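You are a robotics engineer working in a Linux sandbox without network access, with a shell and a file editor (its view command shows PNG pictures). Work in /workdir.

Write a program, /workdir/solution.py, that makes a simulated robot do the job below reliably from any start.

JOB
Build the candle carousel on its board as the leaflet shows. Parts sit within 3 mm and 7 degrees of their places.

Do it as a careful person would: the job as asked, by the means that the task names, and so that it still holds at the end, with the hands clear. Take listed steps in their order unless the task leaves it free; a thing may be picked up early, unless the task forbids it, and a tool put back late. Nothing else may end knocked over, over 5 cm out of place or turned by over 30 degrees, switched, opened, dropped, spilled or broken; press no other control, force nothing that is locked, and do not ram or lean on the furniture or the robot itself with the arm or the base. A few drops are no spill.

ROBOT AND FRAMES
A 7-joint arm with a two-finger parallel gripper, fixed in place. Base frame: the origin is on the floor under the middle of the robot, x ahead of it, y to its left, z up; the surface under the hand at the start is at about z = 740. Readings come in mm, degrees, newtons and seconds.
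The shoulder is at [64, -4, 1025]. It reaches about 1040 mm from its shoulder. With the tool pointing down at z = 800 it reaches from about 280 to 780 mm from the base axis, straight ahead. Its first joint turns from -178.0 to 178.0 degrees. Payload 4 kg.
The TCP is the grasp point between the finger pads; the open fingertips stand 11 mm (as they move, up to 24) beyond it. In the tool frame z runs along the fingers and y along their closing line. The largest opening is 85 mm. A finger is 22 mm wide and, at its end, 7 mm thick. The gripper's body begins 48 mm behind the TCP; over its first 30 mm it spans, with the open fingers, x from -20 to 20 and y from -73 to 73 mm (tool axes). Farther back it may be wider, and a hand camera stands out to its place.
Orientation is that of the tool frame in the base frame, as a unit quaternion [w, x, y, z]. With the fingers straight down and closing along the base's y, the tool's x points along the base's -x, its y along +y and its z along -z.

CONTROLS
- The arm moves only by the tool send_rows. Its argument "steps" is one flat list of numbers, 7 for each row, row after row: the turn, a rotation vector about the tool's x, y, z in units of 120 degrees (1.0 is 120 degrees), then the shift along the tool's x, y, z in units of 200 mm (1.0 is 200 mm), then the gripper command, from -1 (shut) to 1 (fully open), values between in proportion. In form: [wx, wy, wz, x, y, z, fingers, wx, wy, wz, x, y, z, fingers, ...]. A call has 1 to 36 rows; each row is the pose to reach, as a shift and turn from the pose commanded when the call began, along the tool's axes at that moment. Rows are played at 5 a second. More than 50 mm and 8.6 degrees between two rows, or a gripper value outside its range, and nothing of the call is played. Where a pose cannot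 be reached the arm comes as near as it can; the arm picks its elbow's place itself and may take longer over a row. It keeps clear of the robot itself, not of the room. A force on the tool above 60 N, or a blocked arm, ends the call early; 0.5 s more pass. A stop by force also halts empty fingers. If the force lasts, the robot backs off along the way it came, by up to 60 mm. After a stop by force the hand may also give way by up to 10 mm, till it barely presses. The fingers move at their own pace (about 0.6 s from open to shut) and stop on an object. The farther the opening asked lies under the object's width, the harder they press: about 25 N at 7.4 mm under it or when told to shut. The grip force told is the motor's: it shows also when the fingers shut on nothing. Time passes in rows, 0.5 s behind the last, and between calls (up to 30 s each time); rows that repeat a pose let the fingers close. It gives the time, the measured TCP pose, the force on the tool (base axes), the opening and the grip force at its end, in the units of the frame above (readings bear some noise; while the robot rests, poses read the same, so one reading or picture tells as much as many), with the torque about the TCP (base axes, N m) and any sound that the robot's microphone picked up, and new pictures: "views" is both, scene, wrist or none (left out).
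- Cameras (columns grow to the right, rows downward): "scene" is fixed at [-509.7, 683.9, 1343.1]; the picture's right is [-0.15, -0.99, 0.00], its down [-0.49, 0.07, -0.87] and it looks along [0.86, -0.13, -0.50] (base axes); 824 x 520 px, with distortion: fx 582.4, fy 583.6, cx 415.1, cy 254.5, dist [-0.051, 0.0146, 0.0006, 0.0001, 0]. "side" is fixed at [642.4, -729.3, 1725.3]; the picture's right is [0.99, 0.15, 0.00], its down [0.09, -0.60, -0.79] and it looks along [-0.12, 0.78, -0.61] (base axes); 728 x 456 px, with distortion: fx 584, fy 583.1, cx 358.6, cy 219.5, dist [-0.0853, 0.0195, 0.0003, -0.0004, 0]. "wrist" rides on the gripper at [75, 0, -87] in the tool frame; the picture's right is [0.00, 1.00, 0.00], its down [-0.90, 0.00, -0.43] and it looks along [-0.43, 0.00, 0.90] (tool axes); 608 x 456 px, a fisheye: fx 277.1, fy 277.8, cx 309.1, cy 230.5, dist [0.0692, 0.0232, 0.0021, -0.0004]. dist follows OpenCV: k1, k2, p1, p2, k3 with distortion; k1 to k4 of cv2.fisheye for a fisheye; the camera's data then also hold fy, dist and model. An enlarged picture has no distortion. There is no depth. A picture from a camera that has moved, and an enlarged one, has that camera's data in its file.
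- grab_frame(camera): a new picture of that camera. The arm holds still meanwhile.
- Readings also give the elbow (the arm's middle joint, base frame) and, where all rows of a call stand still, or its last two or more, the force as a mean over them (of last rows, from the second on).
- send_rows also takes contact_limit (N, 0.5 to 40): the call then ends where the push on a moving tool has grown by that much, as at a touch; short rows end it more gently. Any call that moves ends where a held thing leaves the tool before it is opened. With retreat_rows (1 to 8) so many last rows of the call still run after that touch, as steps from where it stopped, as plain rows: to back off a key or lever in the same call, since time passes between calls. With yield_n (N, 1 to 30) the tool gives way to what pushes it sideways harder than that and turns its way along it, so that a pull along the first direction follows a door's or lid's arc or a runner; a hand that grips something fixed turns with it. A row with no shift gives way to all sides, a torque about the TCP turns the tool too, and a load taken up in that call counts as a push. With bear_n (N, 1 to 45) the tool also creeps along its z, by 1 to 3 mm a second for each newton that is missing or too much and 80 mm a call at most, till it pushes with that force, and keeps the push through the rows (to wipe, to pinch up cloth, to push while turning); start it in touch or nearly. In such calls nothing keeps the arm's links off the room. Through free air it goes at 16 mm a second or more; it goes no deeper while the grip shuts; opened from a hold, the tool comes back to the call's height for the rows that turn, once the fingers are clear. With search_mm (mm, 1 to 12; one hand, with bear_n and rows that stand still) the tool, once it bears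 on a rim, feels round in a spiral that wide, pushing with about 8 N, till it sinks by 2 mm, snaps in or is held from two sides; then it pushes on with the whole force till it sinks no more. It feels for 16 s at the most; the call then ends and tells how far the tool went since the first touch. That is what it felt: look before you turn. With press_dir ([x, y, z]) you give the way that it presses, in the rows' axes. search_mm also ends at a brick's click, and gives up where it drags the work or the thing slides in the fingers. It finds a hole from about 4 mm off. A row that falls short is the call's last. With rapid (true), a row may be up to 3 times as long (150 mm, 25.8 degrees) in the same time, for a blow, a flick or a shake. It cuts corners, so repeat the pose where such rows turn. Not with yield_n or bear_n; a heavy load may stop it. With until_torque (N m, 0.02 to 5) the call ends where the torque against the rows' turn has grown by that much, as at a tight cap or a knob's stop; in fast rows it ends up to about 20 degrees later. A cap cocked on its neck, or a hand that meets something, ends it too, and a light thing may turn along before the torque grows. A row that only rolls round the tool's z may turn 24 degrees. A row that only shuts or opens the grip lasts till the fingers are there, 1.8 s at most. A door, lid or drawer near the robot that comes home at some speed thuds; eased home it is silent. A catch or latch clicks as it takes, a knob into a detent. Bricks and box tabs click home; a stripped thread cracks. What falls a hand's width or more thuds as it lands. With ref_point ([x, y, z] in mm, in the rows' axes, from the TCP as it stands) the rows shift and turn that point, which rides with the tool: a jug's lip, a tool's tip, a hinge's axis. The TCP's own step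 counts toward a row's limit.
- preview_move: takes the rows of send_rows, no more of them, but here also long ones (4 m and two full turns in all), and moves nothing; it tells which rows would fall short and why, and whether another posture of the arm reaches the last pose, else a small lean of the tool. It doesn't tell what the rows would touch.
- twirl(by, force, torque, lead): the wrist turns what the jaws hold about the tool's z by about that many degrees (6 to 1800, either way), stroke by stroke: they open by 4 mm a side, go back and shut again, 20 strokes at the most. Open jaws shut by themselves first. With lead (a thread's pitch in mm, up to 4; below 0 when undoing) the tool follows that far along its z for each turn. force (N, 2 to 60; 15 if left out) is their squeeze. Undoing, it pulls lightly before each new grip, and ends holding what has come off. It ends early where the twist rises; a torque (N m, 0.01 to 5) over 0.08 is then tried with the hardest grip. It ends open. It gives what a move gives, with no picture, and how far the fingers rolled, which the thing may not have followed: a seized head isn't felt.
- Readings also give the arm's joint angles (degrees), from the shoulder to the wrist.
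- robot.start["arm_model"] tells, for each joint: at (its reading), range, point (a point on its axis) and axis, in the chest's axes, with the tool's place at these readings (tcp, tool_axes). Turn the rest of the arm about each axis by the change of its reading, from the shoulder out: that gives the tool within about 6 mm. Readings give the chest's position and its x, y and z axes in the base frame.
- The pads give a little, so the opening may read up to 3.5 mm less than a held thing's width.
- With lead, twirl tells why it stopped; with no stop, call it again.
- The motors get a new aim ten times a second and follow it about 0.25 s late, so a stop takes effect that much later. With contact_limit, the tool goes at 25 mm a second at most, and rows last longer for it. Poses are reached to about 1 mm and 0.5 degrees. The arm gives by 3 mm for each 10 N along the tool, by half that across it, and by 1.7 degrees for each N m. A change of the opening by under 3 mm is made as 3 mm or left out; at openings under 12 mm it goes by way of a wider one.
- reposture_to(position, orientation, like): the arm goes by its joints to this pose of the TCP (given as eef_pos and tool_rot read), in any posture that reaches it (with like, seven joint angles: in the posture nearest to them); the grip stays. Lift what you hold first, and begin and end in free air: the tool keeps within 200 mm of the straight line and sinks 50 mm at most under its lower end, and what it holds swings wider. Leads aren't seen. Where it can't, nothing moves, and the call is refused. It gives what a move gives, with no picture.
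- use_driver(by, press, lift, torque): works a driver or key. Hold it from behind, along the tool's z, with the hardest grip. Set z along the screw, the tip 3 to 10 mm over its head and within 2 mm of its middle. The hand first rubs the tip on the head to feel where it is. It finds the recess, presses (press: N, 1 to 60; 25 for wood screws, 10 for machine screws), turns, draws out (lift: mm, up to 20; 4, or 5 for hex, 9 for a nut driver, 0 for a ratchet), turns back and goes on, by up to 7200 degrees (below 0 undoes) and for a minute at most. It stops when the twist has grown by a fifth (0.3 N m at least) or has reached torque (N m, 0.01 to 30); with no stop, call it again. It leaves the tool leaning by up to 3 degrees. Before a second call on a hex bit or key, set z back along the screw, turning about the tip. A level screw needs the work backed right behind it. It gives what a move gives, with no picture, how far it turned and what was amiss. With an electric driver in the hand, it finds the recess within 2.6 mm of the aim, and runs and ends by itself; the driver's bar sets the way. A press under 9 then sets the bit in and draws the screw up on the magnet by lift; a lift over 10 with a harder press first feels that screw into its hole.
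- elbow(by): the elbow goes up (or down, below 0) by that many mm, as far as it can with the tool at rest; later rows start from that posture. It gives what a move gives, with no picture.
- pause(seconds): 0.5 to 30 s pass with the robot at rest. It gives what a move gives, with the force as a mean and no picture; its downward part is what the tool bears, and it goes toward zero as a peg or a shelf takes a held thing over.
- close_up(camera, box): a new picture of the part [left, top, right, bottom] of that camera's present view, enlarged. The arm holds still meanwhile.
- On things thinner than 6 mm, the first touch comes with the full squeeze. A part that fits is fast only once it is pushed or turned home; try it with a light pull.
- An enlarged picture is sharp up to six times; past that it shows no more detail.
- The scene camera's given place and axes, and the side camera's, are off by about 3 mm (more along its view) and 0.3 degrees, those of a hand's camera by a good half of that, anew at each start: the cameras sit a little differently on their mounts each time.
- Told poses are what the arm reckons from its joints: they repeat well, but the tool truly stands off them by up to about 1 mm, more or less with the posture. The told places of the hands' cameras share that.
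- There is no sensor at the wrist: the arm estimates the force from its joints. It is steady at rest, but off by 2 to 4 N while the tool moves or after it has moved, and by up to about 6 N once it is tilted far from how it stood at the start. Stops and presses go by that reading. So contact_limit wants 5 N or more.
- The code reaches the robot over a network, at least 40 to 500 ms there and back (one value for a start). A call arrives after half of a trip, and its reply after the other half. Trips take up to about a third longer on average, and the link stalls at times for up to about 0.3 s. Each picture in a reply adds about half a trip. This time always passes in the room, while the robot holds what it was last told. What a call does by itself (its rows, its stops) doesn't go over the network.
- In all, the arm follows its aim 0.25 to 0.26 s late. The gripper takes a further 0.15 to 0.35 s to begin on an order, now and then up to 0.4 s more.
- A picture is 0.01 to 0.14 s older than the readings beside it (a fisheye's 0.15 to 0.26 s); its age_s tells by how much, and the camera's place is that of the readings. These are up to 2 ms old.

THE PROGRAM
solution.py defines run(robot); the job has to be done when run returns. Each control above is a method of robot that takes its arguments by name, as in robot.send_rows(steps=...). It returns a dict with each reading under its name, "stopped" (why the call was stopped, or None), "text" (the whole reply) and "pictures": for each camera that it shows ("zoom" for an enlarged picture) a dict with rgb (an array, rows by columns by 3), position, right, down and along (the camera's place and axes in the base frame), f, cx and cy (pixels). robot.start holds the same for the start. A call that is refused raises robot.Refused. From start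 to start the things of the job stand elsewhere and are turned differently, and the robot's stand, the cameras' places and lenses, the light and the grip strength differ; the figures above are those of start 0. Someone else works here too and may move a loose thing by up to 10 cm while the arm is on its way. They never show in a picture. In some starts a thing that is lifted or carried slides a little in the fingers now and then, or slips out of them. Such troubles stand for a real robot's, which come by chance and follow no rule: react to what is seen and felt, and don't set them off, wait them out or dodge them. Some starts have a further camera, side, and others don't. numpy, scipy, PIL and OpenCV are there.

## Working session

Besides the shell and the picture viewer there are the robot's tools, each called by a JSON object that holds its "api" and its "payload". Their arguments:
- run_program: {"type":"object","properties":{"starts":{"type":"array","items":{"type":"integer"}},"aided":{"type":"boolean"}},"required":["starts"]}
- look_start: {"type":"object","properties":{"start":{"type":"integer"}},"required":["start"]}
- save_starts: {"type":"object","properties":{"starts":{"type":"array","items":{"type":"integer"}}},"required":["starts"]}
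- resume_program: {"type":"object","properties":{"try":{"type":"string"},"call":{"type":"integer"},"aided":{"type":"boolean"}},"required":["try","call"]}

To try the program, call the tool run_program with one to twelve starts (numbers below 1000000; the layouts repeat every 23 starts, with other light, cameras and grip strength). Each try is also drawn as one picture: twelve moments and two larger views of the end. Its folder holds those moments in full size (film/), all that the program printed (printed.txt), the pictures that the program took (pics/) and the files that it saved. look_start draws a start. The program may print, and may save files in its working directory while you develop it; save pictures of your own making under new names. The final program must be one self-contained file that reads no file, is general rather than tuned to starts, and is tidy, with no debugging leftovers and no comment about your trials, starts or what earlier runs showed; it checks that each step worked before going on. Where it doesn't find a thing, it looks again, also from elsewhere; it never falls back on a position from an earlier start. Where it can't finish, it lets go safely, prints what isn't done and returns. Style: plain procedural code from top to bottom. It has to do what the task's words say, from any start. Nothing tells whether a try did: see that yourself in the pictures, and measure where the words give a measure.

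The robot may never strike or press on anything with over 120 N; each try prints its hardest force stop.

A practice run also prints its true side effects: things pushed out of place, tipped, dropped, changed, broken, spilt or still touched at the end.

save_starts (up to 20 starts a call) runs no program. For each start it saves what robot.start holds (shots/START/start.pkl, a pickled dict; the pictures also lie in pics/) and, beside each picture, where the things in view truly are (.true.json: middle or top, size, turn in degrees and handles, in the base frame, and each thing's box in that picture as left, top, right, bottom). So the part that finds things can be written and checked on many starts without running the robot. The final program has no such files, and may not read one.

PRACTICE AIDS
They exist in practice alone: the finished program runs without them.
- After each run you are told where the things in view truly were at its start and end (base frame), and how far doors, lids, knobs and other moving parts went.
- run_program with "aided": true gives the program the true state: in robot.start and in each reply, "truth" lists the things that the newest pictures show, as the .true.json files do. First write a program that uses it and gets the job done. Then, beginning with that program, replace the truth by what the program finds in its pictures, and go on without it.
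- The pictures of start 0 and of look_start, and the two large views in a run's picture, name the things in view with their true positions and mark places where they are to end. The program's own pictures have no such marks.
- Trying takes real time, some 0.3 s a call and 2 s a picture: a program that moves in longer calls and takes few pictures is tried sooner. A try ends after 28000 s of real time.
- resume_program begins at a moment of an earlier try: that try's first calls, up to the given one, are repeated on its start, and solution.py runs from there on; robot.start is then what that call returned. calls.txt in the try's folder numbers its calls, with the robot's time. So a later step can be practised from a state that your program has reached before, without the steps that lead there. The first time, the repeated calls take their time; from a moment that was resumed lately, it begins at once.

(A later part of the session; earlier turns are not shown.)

View /workdir/v/s.png

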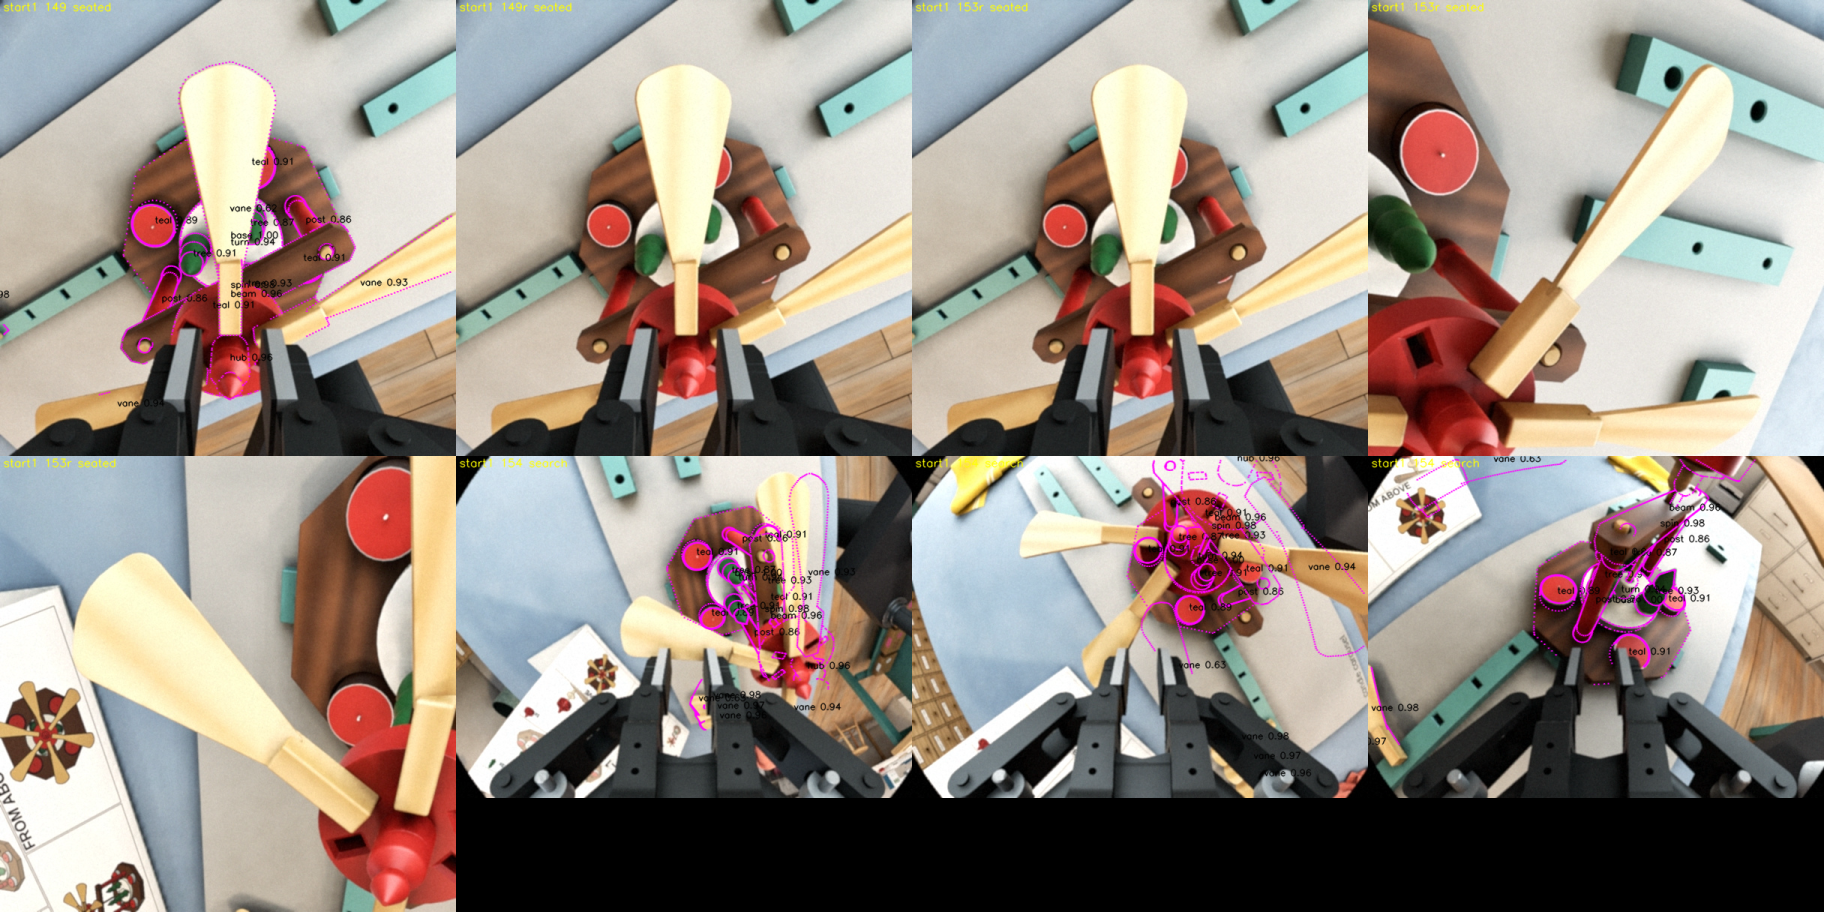

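```bash
cd /workdir && dev/lg2 012_start9 | sed -n '/seat hub go 1/,$p' | grep -v "^seated\|^built hub share 0.[89]"; echo; dev/lg2 012_start0 | sed -n '/seat hub go 1/,$p' | grep -v "^seated hub\|^built hub share 0.[89]" | tail -n +28
```

```text
=== seat hub go 1 t 812.8 cpu 77.23
inspect hub [-177.88 -32.3 9.18] tilt 0.09 score 0.97 0.98 moved 1.88 #112
plan hub 0.53 (0.35, 0.01, 0.18) spare 10.0 tilts 0.09 0.02 tcp in part [-0. -0. 45.]
held hub score 0.9 (0.0,) tip moved [0.44 -0.04 0.38] [-0.01 0.45 -0.18] #114
held hub score 0.89 (0.0,) tip moved [0.1 0.02 -0.17] [-0.08 -0.01 -0.08] #116
insert hub (0.0, 0.0) height 0.55 force [0.3, 1.2, 4.9] side [0.08 0.41]
=== seat vane go 1 t 858.2 cpu 79.6
inspect vane [-124.82 82.9 -1.52] tilt 1.2 score 0.87 0.87 moved 0.69 #119
plan vane 3.36 (0.48, 2.65, 0.22) spare 10.0 tilts 12.75 0.21 tcp in part [8. 0. 30.65]
TROUBLE the vane has slipped out of the fingers #121
=== seat vane go 2 t 928.8 cpu 106.32
inspect vane [-127.61 79.95 8.58] tilt 178.26 score 0.89 0.9 moved 0.84 #143
plan vane 15.06 (0.7, 1.46, 12.91) spare 10.0 tilts 1.74 11.97 tcp in part [13. 0. -18.65]
held vane score 0.84 (0.0,) tip moved [0.17 -0.09 0.35] [0.79 0.46 0.13] #145
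held vane score 0.78 (0.0,) tip moved [0.16 0. 0.46] [0.36 0.45 0.02] #146
TROUBLE something lies where the vane was to be laid
held vane score 0.75 (0.0,) tip moved [-0.16 0.31 -0.85] [-0.96 0.05 -0.15] #147
TROUBLE something lies where the vane was to be laid
TROUBLE the vane has slipped out of the fingers #148
=== seat vane go 3 t 1059.6 cpu 151.6
inspect vane [159.36 -23.99 -7.26] tilt 80.43 score 0.91 0.91 moved 0.4 #170
plan vane 7.86 (1.0, 0.33, 6.54) spare 10.0 tilts 11.47 28.64 tcp in part [18.5 -23.64 6. ]
held vane score 0.94 (0.0,) tip moved [-0.02 -0.19 -0.72] [-1.22 -0.64 0.2 ] #172
held vane score 0.95 (0.0,) tip moved [0.04 -0.02 -0.02] [-0.08 0.16 -0.07] #173
laid vane 0.87
=== seat vane go 4 t 1133.6 cpu 162.55
inspect vane [-171.31 79.86 -1.44] tilt 2.15 score 0.95 0.95 moved 3.79 #174
plan vane 0.83 (0.48, 0.12, 0.22) spare 10.0 tilts 2.15 0.38 tcp in part [8. 0. 30.65]
held vane score 0.96 (0.0,) tip moved [0.32 -0.14 0.31] [0.48 1.01 0.11] #176
held vane score 0.93 (0.0,) tip moved [-0.09 0.01 -0.07] [-0.08 -0.11 0.03] #178
insert vane (0.0, 0.0) height -0.79 force [0.1, -0.2, 2.5] side [0.26 -0.34]
built hub share 0.63 moved [-0.04 -0.15 0.08] [0.2 0.14 21.25] yaw 21.61 at [1.63 -2.69 166.29] tilt 0.27 #179
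=== seat vane go 1 t 1184.5 cpu 165.76
inspect vane [-217.16 79.48 -1.11] tilt 2.26 score 0.96 0.95 moved 4.41 #183
plan vane 0.8 (0.48, 0.11, 0.21) spare 10.0 tilts 2.26 0.43 tcp in part [8. 0. 30.65]
held vane score 0.96 (0.0,) tip moved [0.14 0.06 0.52] [-0.6 0.82 0.13] #185
held vane score 0.95 (0.0,) tip moved [0.09 -0.02 0.6 ] [-0.47 0.29 0.02] #187
insert vane (0.0, 0.0) height -1.51 force [0.0, 0.1, 1.2] side [-0.11 0.31]
=== seat vane go 1 t 1227.2 cpu 167.49
inspect vane [-263.44 79.21 -1.38] tilt 0.82 score 0.92 0.93 moved 4.67 #190
plan vane 1.11 (0.7, 0.12, 0.28) spare 10.0 tilts 0.82 0.41 tcp in part [13. 0. 30.65]
held vane score 0.96 (0.0,) tip moved [0.28 -0.07 0.11] [0.05 0.69 0.16] #192
TROUBLE the vane has slipped out of the fingers

held vane score 0.94 (0.0,) tip moved [0.13 0.06 0.43] [-0.28 0.34 0.06] #123
held vane score 0.94 (0.0,) tip moved [0.04 0. -0.12] [-0.26 0.06 0.01] #125
insert vane (0.0, 0.0) height -1.11 force [0.1, 1.5, 1.6] side [0.06 -0.08]
=== seat vane go 1 t 1002.6 cpu 73.37
inspect vane [-311.81 -45.58 -7.17] tilt 80.61 score 0.9 0.91 moved 2.0 #128
plan vane 8.93 (1.59, 0.48, 6.86) spare 10.0 tilts 23.27 49.52 tcp in part [16.68 -26.12 6. ]
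held vane score 0.93 (0.0,) tip moved [-0.09 0.2 0.05] [1.37 -0.64 0.03] #130
held vane score 0.76 (0.0,) tip moved [-0.05 -0.05 0.15] [0.14 0.32 -0.33] #131
laid vane 0.96
=== seat vane go 2 t 1068.3 cpu 87.31
inspect vane [-196.11 -126.82 -10.91] tilt 35.96 score 0.9 0.9 moved 2.86 #132
plan vane 3.19 (1.08, 1.1, 1.01) spare 10.0 tilts 35.96 0.27 tcp in part [13. 0. 30.65]
held vane score 0.9 (0.0,) tip moved [-0.09 0.19 0.52] [-0.23 0.1 0.15] #134
held vane score 0.82 (0.0,) tip moved [0.07 -0.08 -0.3 ] [0.06 0.16 -0.01] #136
insert vane (0.0, 0.0) height -1.05 force [0.2, 0.3, 2.8] side [0.26 0.1 ]
=== seat vane go 1 t 1124.8 cpu 90.52
inspect vane [-350.45 79.69 -15.35] tilt 17.04 score 0.92 0.92 moved 1.38 #139
plan vane 9.2 (0.45, 6.0, 2.74) spare 5.0 tilts 7.14 31.4 tcp in part [3. 0. 27.65]
held vane score 0.95 (0.0,) tip moved [0.2 0.26 -0.82] [-1.26 2.68 -0.07] #141
held vane score 0.95 (0.0,) tip moved [-0.06 -0.18 0.41] [-0.19 0.38 0.24] #142
laid vane -0.58
=== seat vane go 2 t 1180.5 cpu 101.97
inspect vane [-198.69 -95.72 -1.22] tilt 75.82 score 0.02 0.09 moved 15.33 #143 #144
TROUBLE the vane is not where it was seen
=== seat vane go 3 t 1189.6 cpu 104.36
inspect vane [-227.27 -94.66 -6.44] tilt 167.99 score 0.94 0.95 moved 1.59 #145
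plan vane 18.04 (0.92, 2.83, 14.29) spare 10.0 tilts 44.68 44.99 tcp in part [23.24 0. -16.31]
held vane score 0.79 (0.0,) tip moved [0.28 0.1 0.1 ] [0.87 2.74 -0.17] #147
held vane score 0.74 (0.0,) tip moved [-0.27 0.15 0.44] [-0.75 -0.03 0.48] #148
laid vane 0.57
=== seat vane go 4 t 1252.6 cpu 122.52
inspect vane [-195.48 -125.7 36.91] tilt 89.92 score 0.9 0.85 moved 0.96 #149
plan vane 10.7 (0.58, 4.16, 5.97) spare 10.0 tilts 29.92 29.99 tcp in part [25.37 0. 21.8 ]
held vane score 0.73 (3.0,) tip moved [2.63 0.23 3.89] [-0.68 0.8 1.23] #151
held vane score 0.94 (0.0,) tip moved [-0.07 -0.01 -0.63] [-0.4 -0.12 0.21] #152
laid vane -0.09
=== seat vane go 5 t 1314.5 cpu 134.85
inspect vane [-195.94 -126.59 36.38] tilt 90.02 score 0.93 0.94 moved 1.06 #153
plan vane 3.23 (0.66, 1.29, 1.28) spare 10.0 tilts 45.02 44.96 tcp in part [26.77 0. 24.77]
held vane score 0.89 (0.0,) tip moved [-0.06 0.08 0.11] [0.13 0.15 1.37] #155
held vane score 0.83 (0.0,) tip moved [0.02 0.02 0.01] [-0.22 -0.02 0.36] #158
insert vane (0.0, 0.0) height 12.2 force [0.2, 2.0, 1.1] side [0.68 -0.1 ]
built hub share 0.05 moved [-2.43 2.33 0. ] [0. 0. -0.] yaw 2.47 at [-2.82 -0.66 166.69] tilt 0.11 #159
held vane score 0.87 (0.0,) tip moved [-0.96 0.05 -0.37] [-0.23 -2.29 0.21] #160
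insert vane (0.0, 0.0) height 5.64 force [0.7, 1.7, 13.1] side [2.48 0.38]
built hub share 0.0 moved [0. 0. 0.] [0. 0. 0.] yaw 2.47 at [0.54 -0.59 166.69] tilt 0.11 #161
held vane score 0.7 (8.0,) tip moved [-7.85 -0.03 -4.32] [-0.19 -18.66 -0.04] #162
insert vane (1.8, 0.0) height 12.25 force [0.6, 2.2, 2.5] side [1.62 0.83]
built hub share 0.74 moved [4.01 4.25 0.04] [-0.04 0.24 -6.02] yaw -3.56 at [0.37 5.25 166.74] tilt 0.25 #163
built hub share 0.76 moved [0.09 -0.11 -0.01] [-0.07 0.21 0.59] yaw -2.97 at [0.52 5.24 166.73] tilt 0.45 #164
held vane score 0.71 (0.0,) tip moved [-0.24 -0.06 -0.34] [0.13 -0.76 -0.02] #165
insert vane (-1.8, 0.0) height 12.29 force [0.5, 1.3, 2.8] side [0.89 0.41]
built hub share 0.71 moved [1.59 1.38 0.06] [0.03 0.02 0.12] yaw -2.85 at [0.66 7.35 166.79] tilt 0.47 #166
held vane score 0.71 (1.0,) tip moved [0.36 0.11 -1.32] [-0.82 -1.55 0.23] #167
insert vane (0.0, 1.8) height 4.1 force [-0.4, 0.6, 8.6] side [-0.15 0.4 ]
built hub share 0.74 moved [-1.87 -2.15 -0.04] [-0.35 0.31 -0.57] yaw -3.43 at [0.86 4.51 166.76] tilt 0.84 #168
held vane score 0.82 (0.0,) tip moved [0.14 -0.03 -0.2 ] [-0.03 0.01 0.05] #169
insert vane (0.0, -1.8) height 13.29 force [-0.9, 1.8, 2.7] side [1.24 0.67]
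TROUBLE the vane does not go into its seat
held vane score 0.88 (0.0,) tip moved [-0. -0.16 -0.25] [0.71 -0.19 -0.19] #170
laid vane -0.41
built hub share 0.78 moved [3.02 1.53 -0.75] [-0.92 1.4 -0.11] yaw -3.54 at [2.22 7.7 166.33] tilt 2.5 #173
seated turntable share 0.89 painted 0.51 off [-0.37 -0.1 -0.19] tilt 0.32 yaw 2.11 #197
straighten hub 3.22 [-6.87 -4.38 0. ]
plan hub 4.05 (1.06, 1.5, 1.5) spare 10.0 tilts 3.49 3.49 tcp in part [-0. -0. 53.5]
seated turntable share 0.88 painted 0.52 off [-0.4 -0.22 -0.33] tilt 0.15 yaw 2.68 #230
straighten hub -0.29 [-5.71 -4.63 0. ]
plan hub 4.04 (1.06, 1.49, 1.49) spare 10.0 tilts 3.48 3.48 tcp in part [-0. -0. 53.5]
=== seat vane go 6 t 1638.8 cpu 241.15
inspect vane [-185.23 -108.5 -3.73] tilt 9.82 score 0.0 0.04 moved 15.94 #268 #269
TROUBLE the vane is not where it was seen
=== seat vane go 7 t 1675.5 cpu 243.92
inspect vane [-204.59 -87.4 -7.88] tilt 152.43 score 0.93 0.95 moved 1.2 #270
plan vane 19.36 (1.4, 3.82, 14.14) spare 10.0 tilts 51.68 44.99 tcp in part [25.36 0. -18.43]
held vane score 0.76 (0.0,) tip moved [1.27 0.08 0.77] [0.05 2.54 0.47] #272
held vane score 0.77 (0.0,) tip moved [0.05 0.16 0.24] [-1.19 0.32 0.46] #273
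laid vane 1.13
=== seat vane go 8 t 1746.3 cpu 271.81
inspect vane [-195.31 -125.33 36.55] tilt 89.81 score 0.84 0.85 moved 1.03 #274
plan vane 10.64 (0.58, 4.17, 5.89) spare 10.0 tilts 29.75 29.99 tcp in part [25.37 0. 21.8 ]
held vane score 0.27 (4.0,) tip moved [-5.56 -0.28 -0.73] [-0.19 -1.62 0.04] #276
held vane score 0.48 (1.0,) tip moved [-0.55 0.29 -0.79] [0.03 1.86 -0.01] #277
laid vane 1.77
=== seat vane go 9 t 1813.9 cpu 289.57
inspect vane [-197.26 -126.9 36.35] tilt 90.02 score 0.87 0.89 moved 2.3 #278
plan vane 3.15 (0.66, 1.29, 1.21) spare 10.0 tilts 45.02 44.47 tcp in part [26.77 0. 24.77]
held vane score 0.76 (0.0,) tip moved [-0.24 -0. 0.04] [0.56 -0.01 1.42] #280
held vane score 0.79 (0.0,) tip moved [-0.12 -0.12 -0.13] [-0.1 -0.14 0.32] #282
insert vane (0.0, 0.0) height 0.53 force [-0.8, 2.7, 6.1] side [1.26 -0.14]
built hub share 0.79 moved [-0.35 -1.94 -0.19] [0.11 0.18 0.11] yaw 0.22 at [1.61 -1.24 166.15] tilt 0.93 #283
built hub share 0.79 moved [-0.01 0. 0.01] [0.01 0. 0.05] yaw 0.04 at [1.73 -1.11 166.18] tilt 1.33 #294
seated turntable share 0.91 painted 0.53 off [-0.69 -0.39 -0.33] tilt 0.14 yaw 3.17 #313
```

```bash
cd /workdir && dev/lg 012_start9 | sed -n '/#174/,/#186/p' | cut -c1-150; python dev/show.py 012_start9 120 145 146 147 177 179 180 186 f=0.7 c=4; awk '/kept 146/{f=1} f' runs/012_start9/log.txt | grep -v "^   kept\|   try\|aim error" | head -22 | cut -c1-220
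```

```text
inspect vane [-171.31 79.86 -1.44] tilt 2.15 score 0.95 0.95 moved 3.79 #174
plan vane 0.83 (0.48, 0.12, 0.22) spare 10.0 tilts 2.15 0.38 tcp in part [8. 0. 30.65]
last look vane painted 0.96 share 0.95 moved 0.5 #175
held vane score 0.96 (0.0,) tip moved [0.32 -0.14 0.31] [0.48 1.01 0.11] #176
 turn share 0.88 by 0.03
built hub share 0.86 moved [0.35 -0.47 0.13] [-0.35 -0.39 0.03] yaw 0.37 at [1.55 -2.56 166.21] tilt 0.25 #177
held vane score 0.93 (0.0,) tip moved [-0.09 0.01 -0.07] [-0.08 -0.11 0.03] #178
insert vane (0.0, 0.0) height -0.79 force [0.1, -0.2, 2.5] side [0.26 -0.34]
 turn share 0.37 by 21.25
built hub share 0.63 moved [-0.04 -0.15 0.08] [0.2 0.14 21.25] yaw 21.61 at [1.63 -2.69 166.29] tilt 0.27 #179
seated vane share 0.12 painted 0.11 off [-1.62 -2.07 0.42] tilt 0.53 yaw 23.37 #180
 turn share 0.63 by -21.27
built hub share 0.93 moved [-0.33 0.14 -0.1 ] [0.17 0.22 -21.27] yaw 0.34 at [1.29 -2.83 166.19] tilt 0.43 #181
seated vane share 0.91 painted 0.99 off [-0.33 -0.01 0.71] tilt 3.02 yaw 0.22 #182
=== seat vane go 1 t 1184.5 cpu 165.76
inspect vane [-217.16 79.48 -1.11] tilt 2.26 score 0.96 0.95 moved 4.41 #183
plan vane 0.8 (0.48, 0.11, 0.21) spare 10.0 tilts 2.26 0.43 tcp in part [8. 0. 30.65]
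last look vane painted 0.98 share 0.95 moved 0.26 #184
held vane score 0.96 (0.0,) tip moved [0.14 0.06 0.52] [-0.6 0.82 0.13] #185
 turn share 0.88 by -0.0
built hub share 0.89 moved [-0.35 0.38 0.09] [0.14 0.29 -0. ] yaw 0.33 at [0.77 -2.81 166.28] tilt 0.65 #186
reading 995.1 [182.2  504.99 804.  ] [-0.4, 1.2, 0.2] 9.9 36.6 [81.0, 50.9, 16.7, 76.6, -20.8, 67.1, -103.5] None []
   lined up [0.43 0.58]
reading 997.0 [183.   505.79 796.  ] [0.3, 1.1, -0.7] 9.9 36.6 [80.9, 51.7, 16.5, 76.6, -20.9, 66.3, -103.3] stopped in row 5: the force on the tool changed by as much as was asked; the commanded pose now lies on the row
reading 999.0 [182.3  505.09 826.1 ] [1.0, 1.0, -0.9] 9.9 36.6 [81.1, 49.2, 16.9, 75.7, -20.1, 69.7, -104.2] None []
TROUBLE something lies where the vane was to be laid
travel [181.32 504.38 826.15] [471.72 216.58 809.06] 1034.06 [ 36.28  37.96   0.   103.56  20.97  39.31  -7.71]
reading 1009.0 [472.5  216.59 820.2 ] [-0.1, 0.5, 0.3] 9.9 36.6 [43.1, 36.8, 10.1, 103.4, 11.4, 39.4, 1.1] None []
reading 1010.4 [472.4  216.79 808.9 ] [0.1, 1.4, -0.3] 9.9 37.0 [43.1, 38.1, 10.1, 103.9, 11.5, 37.8, 0.7] None []
held vane score 0.75 (0.0,) tip moved [-0.16  0.31 -0.85] [-0.96  0.05 -0.15]
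reading 1012.5 [472.6  216.49 803.6 ] [0.2, 2.1, -0.9] 9.9 37.1 [41.5, 38.4, 9.0, 104.0, 10.6, 37.0, 1.9] None []
   lined up [0.61 0.01]
reading 1014.1 [472.2  216.99 796.  ] [0.4, 1.2, 0.4] 9.9 36.6 [41.5, 39.3, 9.0, 104.3, 10.7, 35.9, 1.6] stopped in row 4: the force on the tool changed by as much as was asked; the commanded pose now lies on the row's l
reading 1016.1 [472.2  216.49 825.9 ] [0.3, 0.5, -2.3] 9.9 37.3 [41.3, 35.9, 8.7, 103.1, 10.6, 40.3, 2.4] None []
TROUBLE something lies where the vane was to be laid
travel [471.32 216.32 826.11] [109.93 550.22 808.31] 1033.31 [ 91.45  47.66   0.    81.22  15.16  53.4  -10.98]
reading 1022.0 [ 418.8   334.09 1034.8 ] [0.4, 0.7, 0.5] 0.0 29.6 [51.5, 24.8, 1.4, 78.0, 12.1, 77.2, 3.8] stopped in row 15: the held thing left the tool; the commanded pose is now the measured one ['heard: thud', 'stop
TROUBLE the vane has slipped out of the fingers
reading 1023.8 [ 418.7   334.29 1034.9 ] [0.0, -0.3, -0.5] 40.0 0.1 [51.5, 24.8, 1.4, 77.9, 12.2, 77.2, 3.8] None []
travel [ 417.8   334.79 1035.43] [442.09 339.59 971.65] 971.65 [ 36.76  34.95   0.    72.27  -8.    78.87 -15.2 ]
reading 1027.1 [443.9  338.19 971.8 ] [0.5, 0.5, -0.7] 40.0 0.1 [39.0, 34.7, 4.4, 72.7, -10.2, 79.0, -13.5] None []
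travel [443.36 338.61 971.75] [414.13 286.81 956.69] 956.69 [ 21.55  18.31   0.   110.03 -37.13  46.52 -38.26]
reading 1031.2 [413.8  286.29 956.6 ] [-0.6, 1.3, 1.6] 40.0 0.0 [28.5, 18.0, 8.7, 110.5, -39.9, 48.1, -35.7] None []
```

View /workdir/v/s.png

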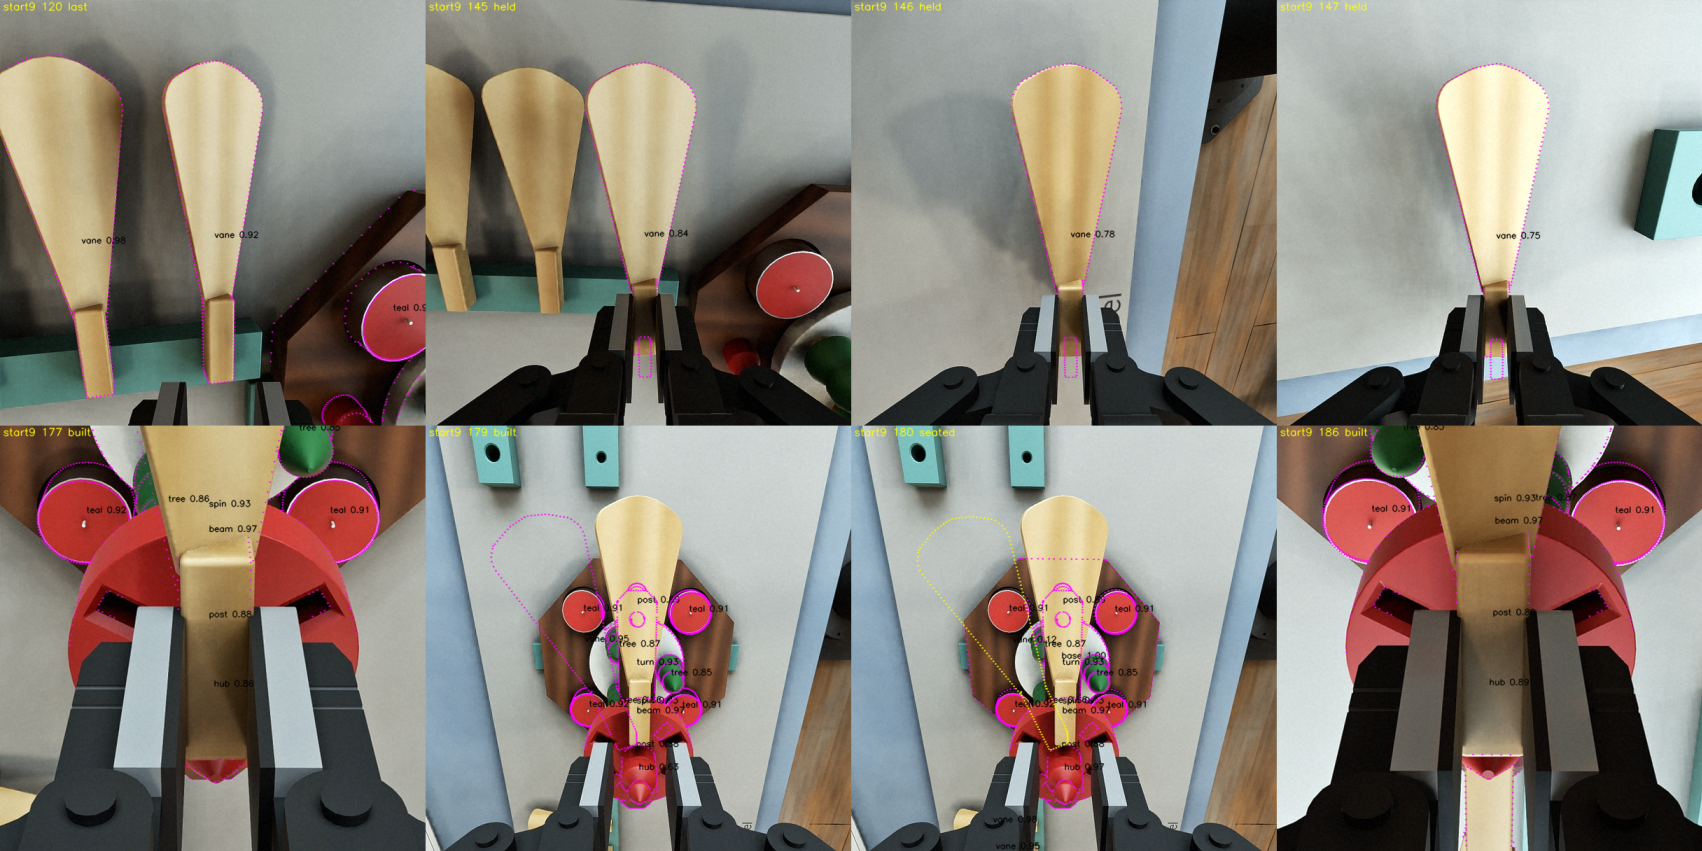

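```bash
cd /workdir && dev/lg 012_start0 | sed -n '/#153/,/#161/p' | cut -c1-150; python dev/show.py 012_start0 139 154 155 156 157 158 159 160 f=0.6 c=5; awk '/kept 158/{f=1} f' runs/012_start0/log.txt | grep -v "^   kept\|   try" | head -22 | cut -c1-200
```

```text
inspect vane [-195.94 -126.59 36.38] tilt 90.02 score 0.93 0.94 moved 1.06 #153
plan vane 3.23 (0.66, 1.29, 1.28) spare 10.0 tilts 45.02 44.96 tcp in part [26.77 0. 24.77]
last look vane painted 0.93 share 0.93 moved 0.35 #154
held vane score 0.89 (0.0,) tip moved [-0.06 0.08 0.11] [0.13 0.15 1.37] #155
 scanned 0.32 0.4 2.18
 turn share 0.4 by 4.15
built hub share 0.89 moved [-0.63 -0.56 -0.05] [0.14 0.03 4.15] yaw 3.06 at [0.14 -0.73 166.69] tilt 0.11 #156
 turn share 0.44 by -0.59
built hub share 0.87 moved [0.38 -0.18 -0. ] [0.01 -0.04 -0.59] yaw 2.47 at [0.54 -0.59 166.69] tilt 0.11 #157
held vane score 0.83 (0.0,) tip moved [0.02 0.02 0.01] [-0.22 -0.02 0.36] #158
insert vane (0.0, 0.0) height 12.2 force [0.2, 2.0, 1.1] side [0.68 -0.1 ]
built hub share 0.05 moved [-2.43 2.33 0. ] [0. 0. -0.] yaw 2.47 at [-2.82 -0.66 166.69] tilt 0.11 #159
held vane score 0.87 (0.0,) tip moved [-0.96 0.05 -0.37] [-0.23 -2.29 0.21] #160
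insert vane (0.0, 0.0) height 5.64 force [0.7, 1.7, 13.1] side [2.48 0.38]
built hub share 0.0 moved [0. 0. 0.] [0. 0. 0.] yaw 2.47 at [0.54 -0.59 166.69] tilt 0.11 #161
reading 1351.6 [ 409.04  386.86 1000.6 ] [-1.0, 2.7, 1.4] 10.8 24.4 [20.5, 16.3, -11.3, 116.3, -66.3, 30.9, -77.4] None []
   aim error [-0.8 -0.3 -0.3] 0.31 7 {}
   lined up [0.24 0.04]
reading 1353.1 [408.94 387.16 994.  ] [-0.1, 2.4, 1.7] 10.8 24.8 [20.2, 17.1, -11.8, 116.8, -68.0, 30.2, -75.2] None []
   aim error [-0.8  0.  -0.8] 0.46 4 {}
   lined up [0.14 0.34]
reading 1355.8 [409.44 386.76 989.6 ] [0.2, 2.0, 1.1] 10.8 25.0 [19.8, 17.7, -12.1, 117.2, -69.2, 29.8, -73.6] stopped in row 10: the force on the tool changed by as much as was asked; the commanded p
   aim error [-0.3 -0.4 13.5] 0.43 15 {'contact_limit': 10}
insert vane (0.0, 0.0) height 12.2 force [0.2, 2.0, 1.1] side [ 0.68 -0.1 ]
reading 1358.0 [ 408.34  386.56 1006.3 ] [0.6, 2.5, 0.1] 10.8 24.9 [20.7, 15.7, -10.9, 115.9, -65.0, 31.5, -79.0] None []
   aim error [-1.4 -0.6 -0.1] 0.46 7 {}
travel [ 409.69  387.12 1006.41] [ 408.85  386.86 1015.42] 1056.41 [ 29.68  14.23   0.   115.12 -65.31  35.26 -79.94]
reading 1360.8 [ 408.24  386.16 1014.9 ] [0.2, 3.5, 0.5] 10.8 24.5 [21.1, 14.7, -10.3, 115.1, -62.9, 32.6, -81.6] None []
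   aim error [-0.6 -0.7 -0.5] 0.15 10 {}
built hub share 0.05 moved [-2.43  2.33  0.  ] [ 0.  0. -0.] yaw 2.47 at [ -2.82  -0.66 166.69] tilt 0.11
held vane score 0.87 (0.0,) tip moved [-0.96  0.05 -0.37] [-0.23 -2.29  0.21]
reading 1363.8 [ 408.14  387.96 1000.4 ] [0.7, 2.8, 0.4] 10.8 25.2 [23.3, 16.0, -9.5, 114.4, -59.5, 31.1, -85.0] None []
   aim error [-1.3 -0.2 -0.6] 0.22 7 {}
   lined up [-0.85  0.54]
reading 1365.4 [409.04 387.86 995.3 ] [0.2, 1.2, 1.1] 10.8 24.4 [23.0, 16.5, -10.1, 115.1, -60.9, 29.9, -82.9] None []
   aim error [-1.2  0.2  0.1] 0.21 4 {}
   lined up [0.28 0.42]
```

View /workdir/v/s.png

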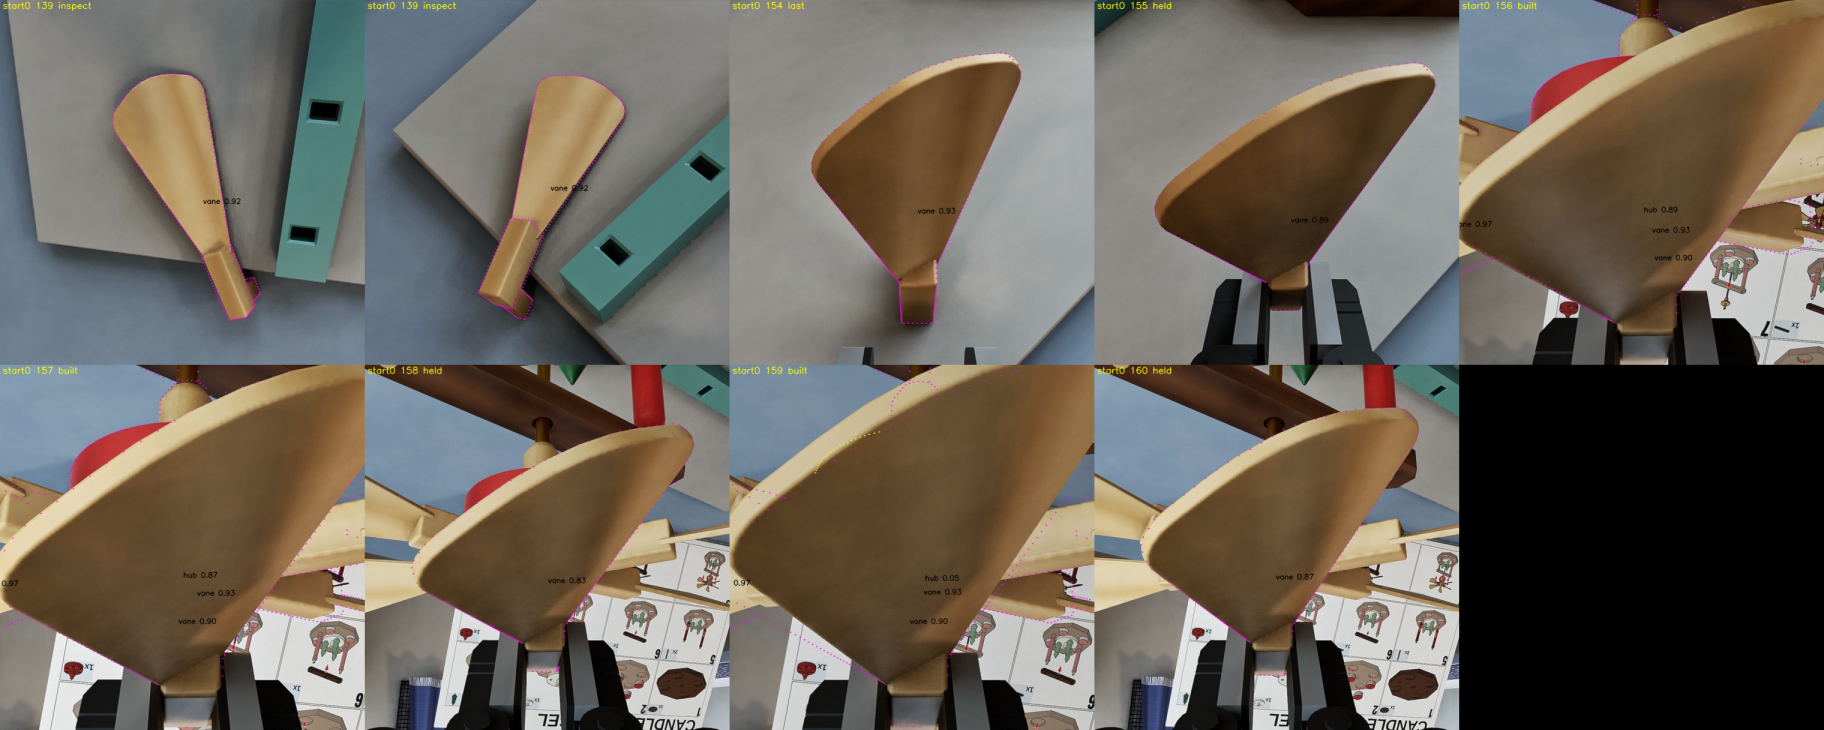

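```bash
cd /workdir && dev/lg 012_start8 | sed -n '/seat spindle go 1/,/seat vane go 1/p' | grep -v "turn share\|^seated t\|^built turn\|scanned" | cut -c1-150; dev/lg2 012_start4 | head -32; grep -h "left the tool" runs/0*/log.txt | cut -c1-60
```

```text
=== seat spindle go 1 t 680.6 cpu 56.4
inspect spindle [281.13 218.12 -12.31] tilt 88.57 score 0.94 0.95 moved 1.45 #83
plan spindle 4.04 (0.76, 0.46, 2.81) spare 10.0 tilts 30.03 6.58 tcp in part [18.11 0. 100. ]
last look spindle painted 0.93 share 0.95 moved 0.35 #84
held spindle score 0.95 (0.0,) tip moved [0.45 -0.01 1.38] [-0.03 0.17 -0.01] #85
held spindle score 0.94 (0.0,) tip moved [0.11 0.4 -0.61] [-0. -0.11 -0.18] #86
laid spindle -0.3
=== seat spindle go 2 t 727.2 cpu 58.91
inspect spindle [-266.77 -110.92 -5.6 ] tilt 83.3 score 0.95 0.97 moved 2.05 #87
plan spindle 2.67 (0.25, 0.56, 1.85) spare 10.0 tilts 23.3 59.99 tcp in part [-15.06 0. 171.2 ]
last look spindle painted 0.88 share 0.95 moved 0.65 #88
held spindle score 0.96 (0.0,) tip moved [0.4 -0.5 0.3] [0.09 0.31 -0.18] #89
built beam share 0.93 moved [0.6 -1.09 0.03] [-0. 0. -0.09] yaw 0.02 at [0.59 -1.13 114.98] tilt 0.02 #90
held spindle score 0.79 (0.0,) tip moved [0.14 -0.33 -0.08] [0.07 0.02 -0.14] #91
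insert spindle (0.0, 0.0) height 0.03 force [-2.6, 2.0, 4.9] side [1.14 -0.12]
seated spindle share 0.83 painted 0.76 off [0.64 0.59 -0.18] tilt 0.1 yaw -0.01 #92
=== seat hub go 1 t 793.6 cpu 60.56
inspect hub [-140.92 -41.66 9.13] tilt 0.09 score 0.96 0.98 moved 1.59 #93
plan hub 0.62 (0.35, 0.1, 0.18) spare 10.0 tilts 0.09 0.02 tcp in part [-0. -0. 45.]
last look hub painted 0.96 share 0.93 moved 0.59 #94
held hub score 0.92 (0.0,) tip moved [0.46 0.24 0.26] [-0.11 0.33 0.03] #95
built spindle share 0.96 moved [-0.08 0.39 -0. ] [-0.1 0.14 0. ] yaw 0.11 at [0.25 -0.91 17.98] tilt 0.18 #96
held hub score 0.87 (0.0,) tip moved [0.15 0.01 -0.31] [-0.04 -0.06 -0.06] #97
insert hub (0.0, 0.0) height 26.51 force [-1.6, -0.1, 1.3] side [0.89 1.33]
built spindle share 0.95 moved [-0.32 0.21 0.01] [0.02 -0.04 0. ] yaw 0.11 at [-0.12 -0.99 17.99] tilt 0.13 #98
held hub score 0.86 (0.0,) tip moved [0.05 0. -0.18] [-0.01 -0.11 -0.02] #99
insert hub (0.0, 0.0) height 19.98 force [-1.5, 0.7, 1.6] side [1.37 1.27]
built spindle share 0.95 moved [-0.03 0.15 0. ] [0.18 0.19 -0. ] yaw 0.11 at [-0.25 -0.91 17.99] tilt 0.32 #100
held hub score 0.78 (9.0,) tip moved [10.27 -0.15 -3.98] [0.32 22.6 -0.17] #101
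insert hub (1.8, 0.0) height 26.77 force [-1.1, 1.4, 3.0] side [-0.09 0.39]
built spindle share 0.95 moved [-0.21 -0.14 0.02] [0.19 0.04 -0. ] yaw 0.11 at [-0.31 -1.16 18.01] tilt 0.45 #102
held hub score 0.81 (0.0,) tip moved [-0.11 -0.01 -0. ] [-0.15 -0.22 -0.02] #103
insert hub (-1.8, 0.0) height 26.56 force [-1.3, -1.5, 1.3] side [-0.12 0.95]
built spindle share 0.92 moved [-0.01 0.44 0.07] [-0.08 -0.07 0. ] yaw 0.11 at [-0.63 -0.85 18.07] tilt 0.34 #104
held hub score 0.88 (0.0,) tip moved [-0.01 -0.02 0.06] [0.08 -0.1 -0.04] #105
insert hub (0.0, 1.8) height 26.56 force [-1.2, 1.2, 1.9] side [0.4 1.67]
built spindle share 0.88 moved [0.11 -0.03 0.02] [0.15 -0.09 -0. ] yaw 0.11 at [-0.52 -0.79 18.09] tilt 0.4 #106
held hub score 0.88 (0.0,) tip moved [-0.02 -0. -0. ] [0.01 -0.05 -0.02] #107
insert hub (0.0, -1.8) height 26.73 force [-1.1, -2.2, 2.5] side [0.7 1.28]
TROUBLE the hub does not go into its seat
held hub score 0.81 (0.0,) tip moved [-0.01 0.03 -0.06] [-0.01 -0.03 -0.07] #108
laid hub 0.81
=== seat hub go 2 t 952.9 cpu 65.9
inspect hub [-211.63 -85.92 8.92] tilt 0.38 score 0.97 0.98 moved 3.24 #109
plan hub 0.55 (0.35, 0.03, 0.17) spare 10.0 tilts 0.38 0.4 tcp in part [-0. -0. 45.]
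last look hub painted 0.99 share 0.97 moved 0.5 #110
held hub score 0.92 (0.0,) tip moved [0.4 0.16 0.07] [-0.11 0.37 -0.09] #111
built spindle share 0.96 moved [-0. 0.21 -0.02] [-0.01 0.09 -0. ] yaw 0.11 at [-0.67 -0.65 18.07] tilt 0.44 #112
held hub score 0.94 (0.0,) tip moved [0.1 0.03 -0.24] [-0.03 -0.08 -0.04] #113
insert hub (0.0, 0.0) height 0.34 force [-0.8, 0.1, 6.2] side [0.36 0.02]
built hub share 0.94 moved [-0.09 -0.33 0.1 ] [-0.07 0.09 0.04] yaw 0.14 at [0.58 -1.07 166.17] tilt 0.46 #114
seated hub share 0.94 painted 0.99 off [0.13 -0.03 0.94] tilt 0.2 yaw 0.02 #115
=== seat vane go 1 t 1001.8 cpu 68.02

eye [75.2 -0.04 -87.79 -1.06 0.21]
base [454.94 400.32 770.75] -45.02 0.93 [0.09 0.9 1.74] [-0.05 -0.02 0.01] #1 #2
=== seat tealight go 1 t 55.7 cpu 25.85
inspect tealight [-34.87 -132.19 -9.2 ] tilt 0.41 score 0.91 0.93 moved 2.92 #3
plan tealight 0.81 (0.71, 0.01, 0.08) spare 10.0 tilts 0.41 0.01 tcp in part [-0. 0. 32.91]
held tealight score 0.91 (0.0,) tip moved [0.04 -0.15 -0.22] [-0.08 -0.28 -0. ] #5
TROUBLE the tealight has slipped out of the fingers #6
=== seat tealight go 2 t 120.6 cpu 27.76
inspect tealight [-34.37 -133.29 -9.04] tilt 0.07 score 0.91 0.93 moved 2.48 #7
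plan tealight 0.81 (0.71, 0.01, 0.08) spare 10.0 tilts 0.07 0.01 tcp in part [-0. 0. 32.91]
held tealight score 0.91 (0.0,) tip moved [0.06 -0.12 -0.21] [-0.1 -0.21 -0. ] #9
held tealight score 0.91 (0.0,) tip moved [0.1 0.04 -0.19] [-0. 0.03 0. ] #11
insert tealight (0.0, 0.0) height 0.03 force [-1.5, -2.0, 3.9] side [0.39 0.62]
=== seat tealight go 1 t 157.5 cpu 28.89
inspect tealight [-91.12 -174.53 -13.62] tilt 30.87 score 0.9 0.92 moved 0.54 #13
plan tealight 2.32 (1.33, 0.12, 0.87) spare 10.0 tilts 7.63 29.99 tcp in part [-8.52 0. 33.76]
held tealight score 0.9 (0.0,) tip moved [-0.12 -0.23 0.03] [0.18 -0.58 -0.1 ] #15
built base share 0.68 moved [-0.58 -0.43 0.05] [0. -0. -0.01] yaw -0.0 at [0.01 -0.42 0.08] tilt 0.01 #16
held tealight score 0.04 (0.0,) tip moved [0.02 0.01 0.01] [-0.01 0.05 0. ] #17
TROUBLE the tealight sits badly in the fingers
held tealight score 0.88 (0.0,) tip moved [0.02 -0.01 0.02] [-0.01 0.02 0.01] #18
laid tealight -0.42
=== seat tealight go 2 t 199.8 cpu 31.76
inspect tealight [-182.69 -111.69 -9.14] tilt 0.62 score 0.91 0.93 moved 0.47 #19
plan tealight 0.9 (0.56, 0.01, 0.33) spare 10.0 tilts 0.62 0.01 tcp in part [-0. 0. 31.41]
held tealight score 0.91 (0.0,) tip moved [-0.08 -0.09 0.36] [-0.12 -0.17 -0. ] #21
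held tealight score 0.91 (0.0,) tip moved [-0.04 0.01 0.04] [-0.05 -0.05 -0. ] #23
insert tealight (0.0, 0.0) height 0.1 force [0.4, -1.2, 3.9] side [-0.31 0.28]
=== seat tealight go 1 t 233.9 cpu 32.86
inspect tealight [-279.96 -172.93 -12.49] tilt 36.17 score 0.9 0.92 moved 1.56 #25
plan tealight 1.83 (1.14, 0.53, 0.17) spare 10.0 tilts 27.4 15.0 tcp in part [-1.67 0. 34.54]
reading 80.1 [251.6 418.7 833.9] [0.2, 0.7, 0.5] 0.0 23.4 [7
reading 176.4 [101.79 453.15 865.8 ] [0.6, -1.0, 1.3] 35.3 0
reading 321.8 [ 73.19 450.45 857.1 ] [-1.5, -0.5, -0.9] 35.3
reading 1150.8 [ 19.69 490.75 879.5 ] [-0.8, 2.2, -0.3] 0.0 
reading 122.1 [167.8  291.31 811.6 ] [0.5, 0.5, -0.1] 35.3 0
reading 1740.5 [173.   503.81 808.4 ] [-0.7, 2.9, -0.5] 0.0 
reading 570.1 [ 508.47 -291.24  945.4 ] [-0.4, 0.1, -2.2] 0.
reading 118.2 [279.76 238.66 815.3 ] [0.4, 1.3, -0.3] 35.3 0
reading 161.9 [278.96 238.46 814.1 ] [-1.4, 0.9, 0.7] 35.3 0
reading 884.8 [193.36 481.46 910.1 ] [0.9, 0.2, -1.7] 0.0 25
reading 258.9 [268.47 317.82 808.2 ] [1.0, -0.6, -1.4] 34.7 
reading 105.9 [380.54 354.91 841.3 ] [-1.0, 0.9, 0.4] 34.4 0
reading 163.4 [416.8  506.79 865.1 ] [0.1, -0.4, 0.1] 35.2 0
reading 253.4 [209.6  508.69 840.  ] [-0.7, 0.4, 0.8] 34.9 0
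reading 673.0 [451.3  302.19 962.4 ] [-0.4, 0.2, 0.3] 0.0 29
reading 885.5 [358.9  559.29 827.6 ] [-0.2, 1.4, -0.1] 0.0 2
reading 1022.0 [ 418.8   334.09 1034.8 ] [0.4, 0.7, 0.5] 0.0
reading 1255.3 [253.6  613.49 986.  ] [0.2, 0.5, -0.8] 0.0 2
```

```bash
cd /workdir && python dev/show.py 012_start8 96 97 99 101 103 113 012_start4 15 17 17r 18 f=0.6 c=5; awk '/kept 97/{f=1} f' runs/012_start8/log.txt | grep -v "^   kept\|   try" | head -32 | cut -c1-160
```

```text
reading 834.5 [ 384.06  399.5  1016.3 ] [0.3, 0.0, 0.5] 18.0 26.7 [50.9, 29.9, 0.6, 71.8, -0.6, 78.9, -5.0] None []
   aim error [ 0.4 -0.3 -0.1] 0.14 4 {}
   lined up [ 0.26 -0.43]
reading 836.2 [ 383.26  400.6  1009.8 ] [-1.4, -2.1, 0.2] 18.0 26.8 [51.2, 29.9, 0.6, 73.1, -0.3, 77.2, -5.3] None []
   aim error [-0.   0.4 -0.5] 0.44 4 {}
   lined up [-0.13  0.85]
reading 838.9 [ 384.06  400.9  1007.7 ] [-1.6, -0.1, 1.3] 18.0 27.1 [51.2, 29.7, 0.5, 73.7, -0.2, 76.3, -5.4] stopped in row 8: the force on the tool changed by
   aim error [ 0.8  0.7 28. ] 0.8 23 {'contact_limit': 10}
insert hub (0.0, 0.0) height 26.51 force [-1.6, -0.1, 1.3] side [0.89 1.33]
reading 841.1 [ 383.56  400.7  1022.  ] [-0.9, -0.7, -0.9] 18.0 26.6 [51.0, 29.5, 0.4, 71.4, -0.4, 79.2, -5.3] None []
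   aim error [ 0.3  0.5 -0.2] 0.5 6 {}
travel [ 383.28  400.2  1022.15] [ 354.    370.12 1022.19] 1047.15 [51.25 23.89  0.   80.42 -0.24 76.1  -5.87]
reading 843.7 [ 353.66  369.8  1022.1 ] [-1.7, -2.4, 2.4] 18.0 27.3 [51.0, 23.7, -0.3, 80.8, -0.1, 75.7, -6.0] None []
   aim error [-0.3 -0.3 -0.1] 0.41 8 {}
built spindle share 0.95 moved [-0.32  0.21  0.01] [ 0.02 -0.04  0.  ] yaw 0.11 at [-0.12 -0.99 17.99] tilt 0.13
reading 846.8 [ 383.76  399.6  1021.8 ] [-1.9, -1.5, -1.4] 18.0 26.7 [50.5, 29.5, -0.1, 71.5, -0.2, 79.2, -5.4] None []
   aim error [ 0.1 -0.3 -0.4] 0.31 7 {}
held hub score 0.86 (0.0,) tip moved [ 0.05  0.   -0.18] [-0.01 -0.11 -0.02]
reading 849.3 [ 383.26  400.5  1016.6 ] [-1.4, 0.0, 0.1] 18.0 26.8 [50.6, 29.6, -0.2, 72.2, -0.2, 78.3, -5.5] None []
   aim error [0.3 0.3 0.2] 0.57 4 {}
   lined up [0.3 0.7]
reading 851.1 [ 382.76  399.3  1009.4 ] [-1.3, 1.0, 0.9] 18.0 26.5 [50.3, 30.0, -0.4, 72.8, -0.3, 77.7, -4.8] None []
   aim error [-0.1 -0.3 -0.4] 0.27 4 {}
   lined up [-0.61 -0.68]
reading 855.5 [ 384.16  401.   1001.  ] [-1.5, 0.7, 1.6] 17.7 26.7 [50.5, 30.1, -0.4, 74.3, 0.2, 75.4, -5.3] stopped in row 17: the force on the tool changed by
   aim error [ 1.3  1.4 21.5] 0.95 23 {'contact_limit': 16}
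insert hub (0.0, 0.0) height 19.98 force [-1.5, 0.7, 1.6] side [1.37 1.27]
reading 858.1 [ 382.96  399.8  1021.3 ] [-2.9, -1.3, -1.3] 17.7 26.5 [50.3, 29.6, -0.6, 71.5, 0.0, 79.3, -5.1] None []
   aim error [ 0.1  0.2 -0.7] 0.43 8 {}
travel [ 382.83  399.59 1022.03] [ 353.44  370.18 1022.02] 1047.02 [51.32 23.75  0.   80.68 -0.22 75.84 -5.96]
reading 860.7 [ 353.46  370.6  1021.2 ] [-1.7, 0.5, 3.1] 17.7 26.8 [50.4, 23.8, -1.2, 80.7, 0.2, 75.6, -6.3] None []
   aim error [ 0.   0.4 -0.8] 0.22 8 {}
```

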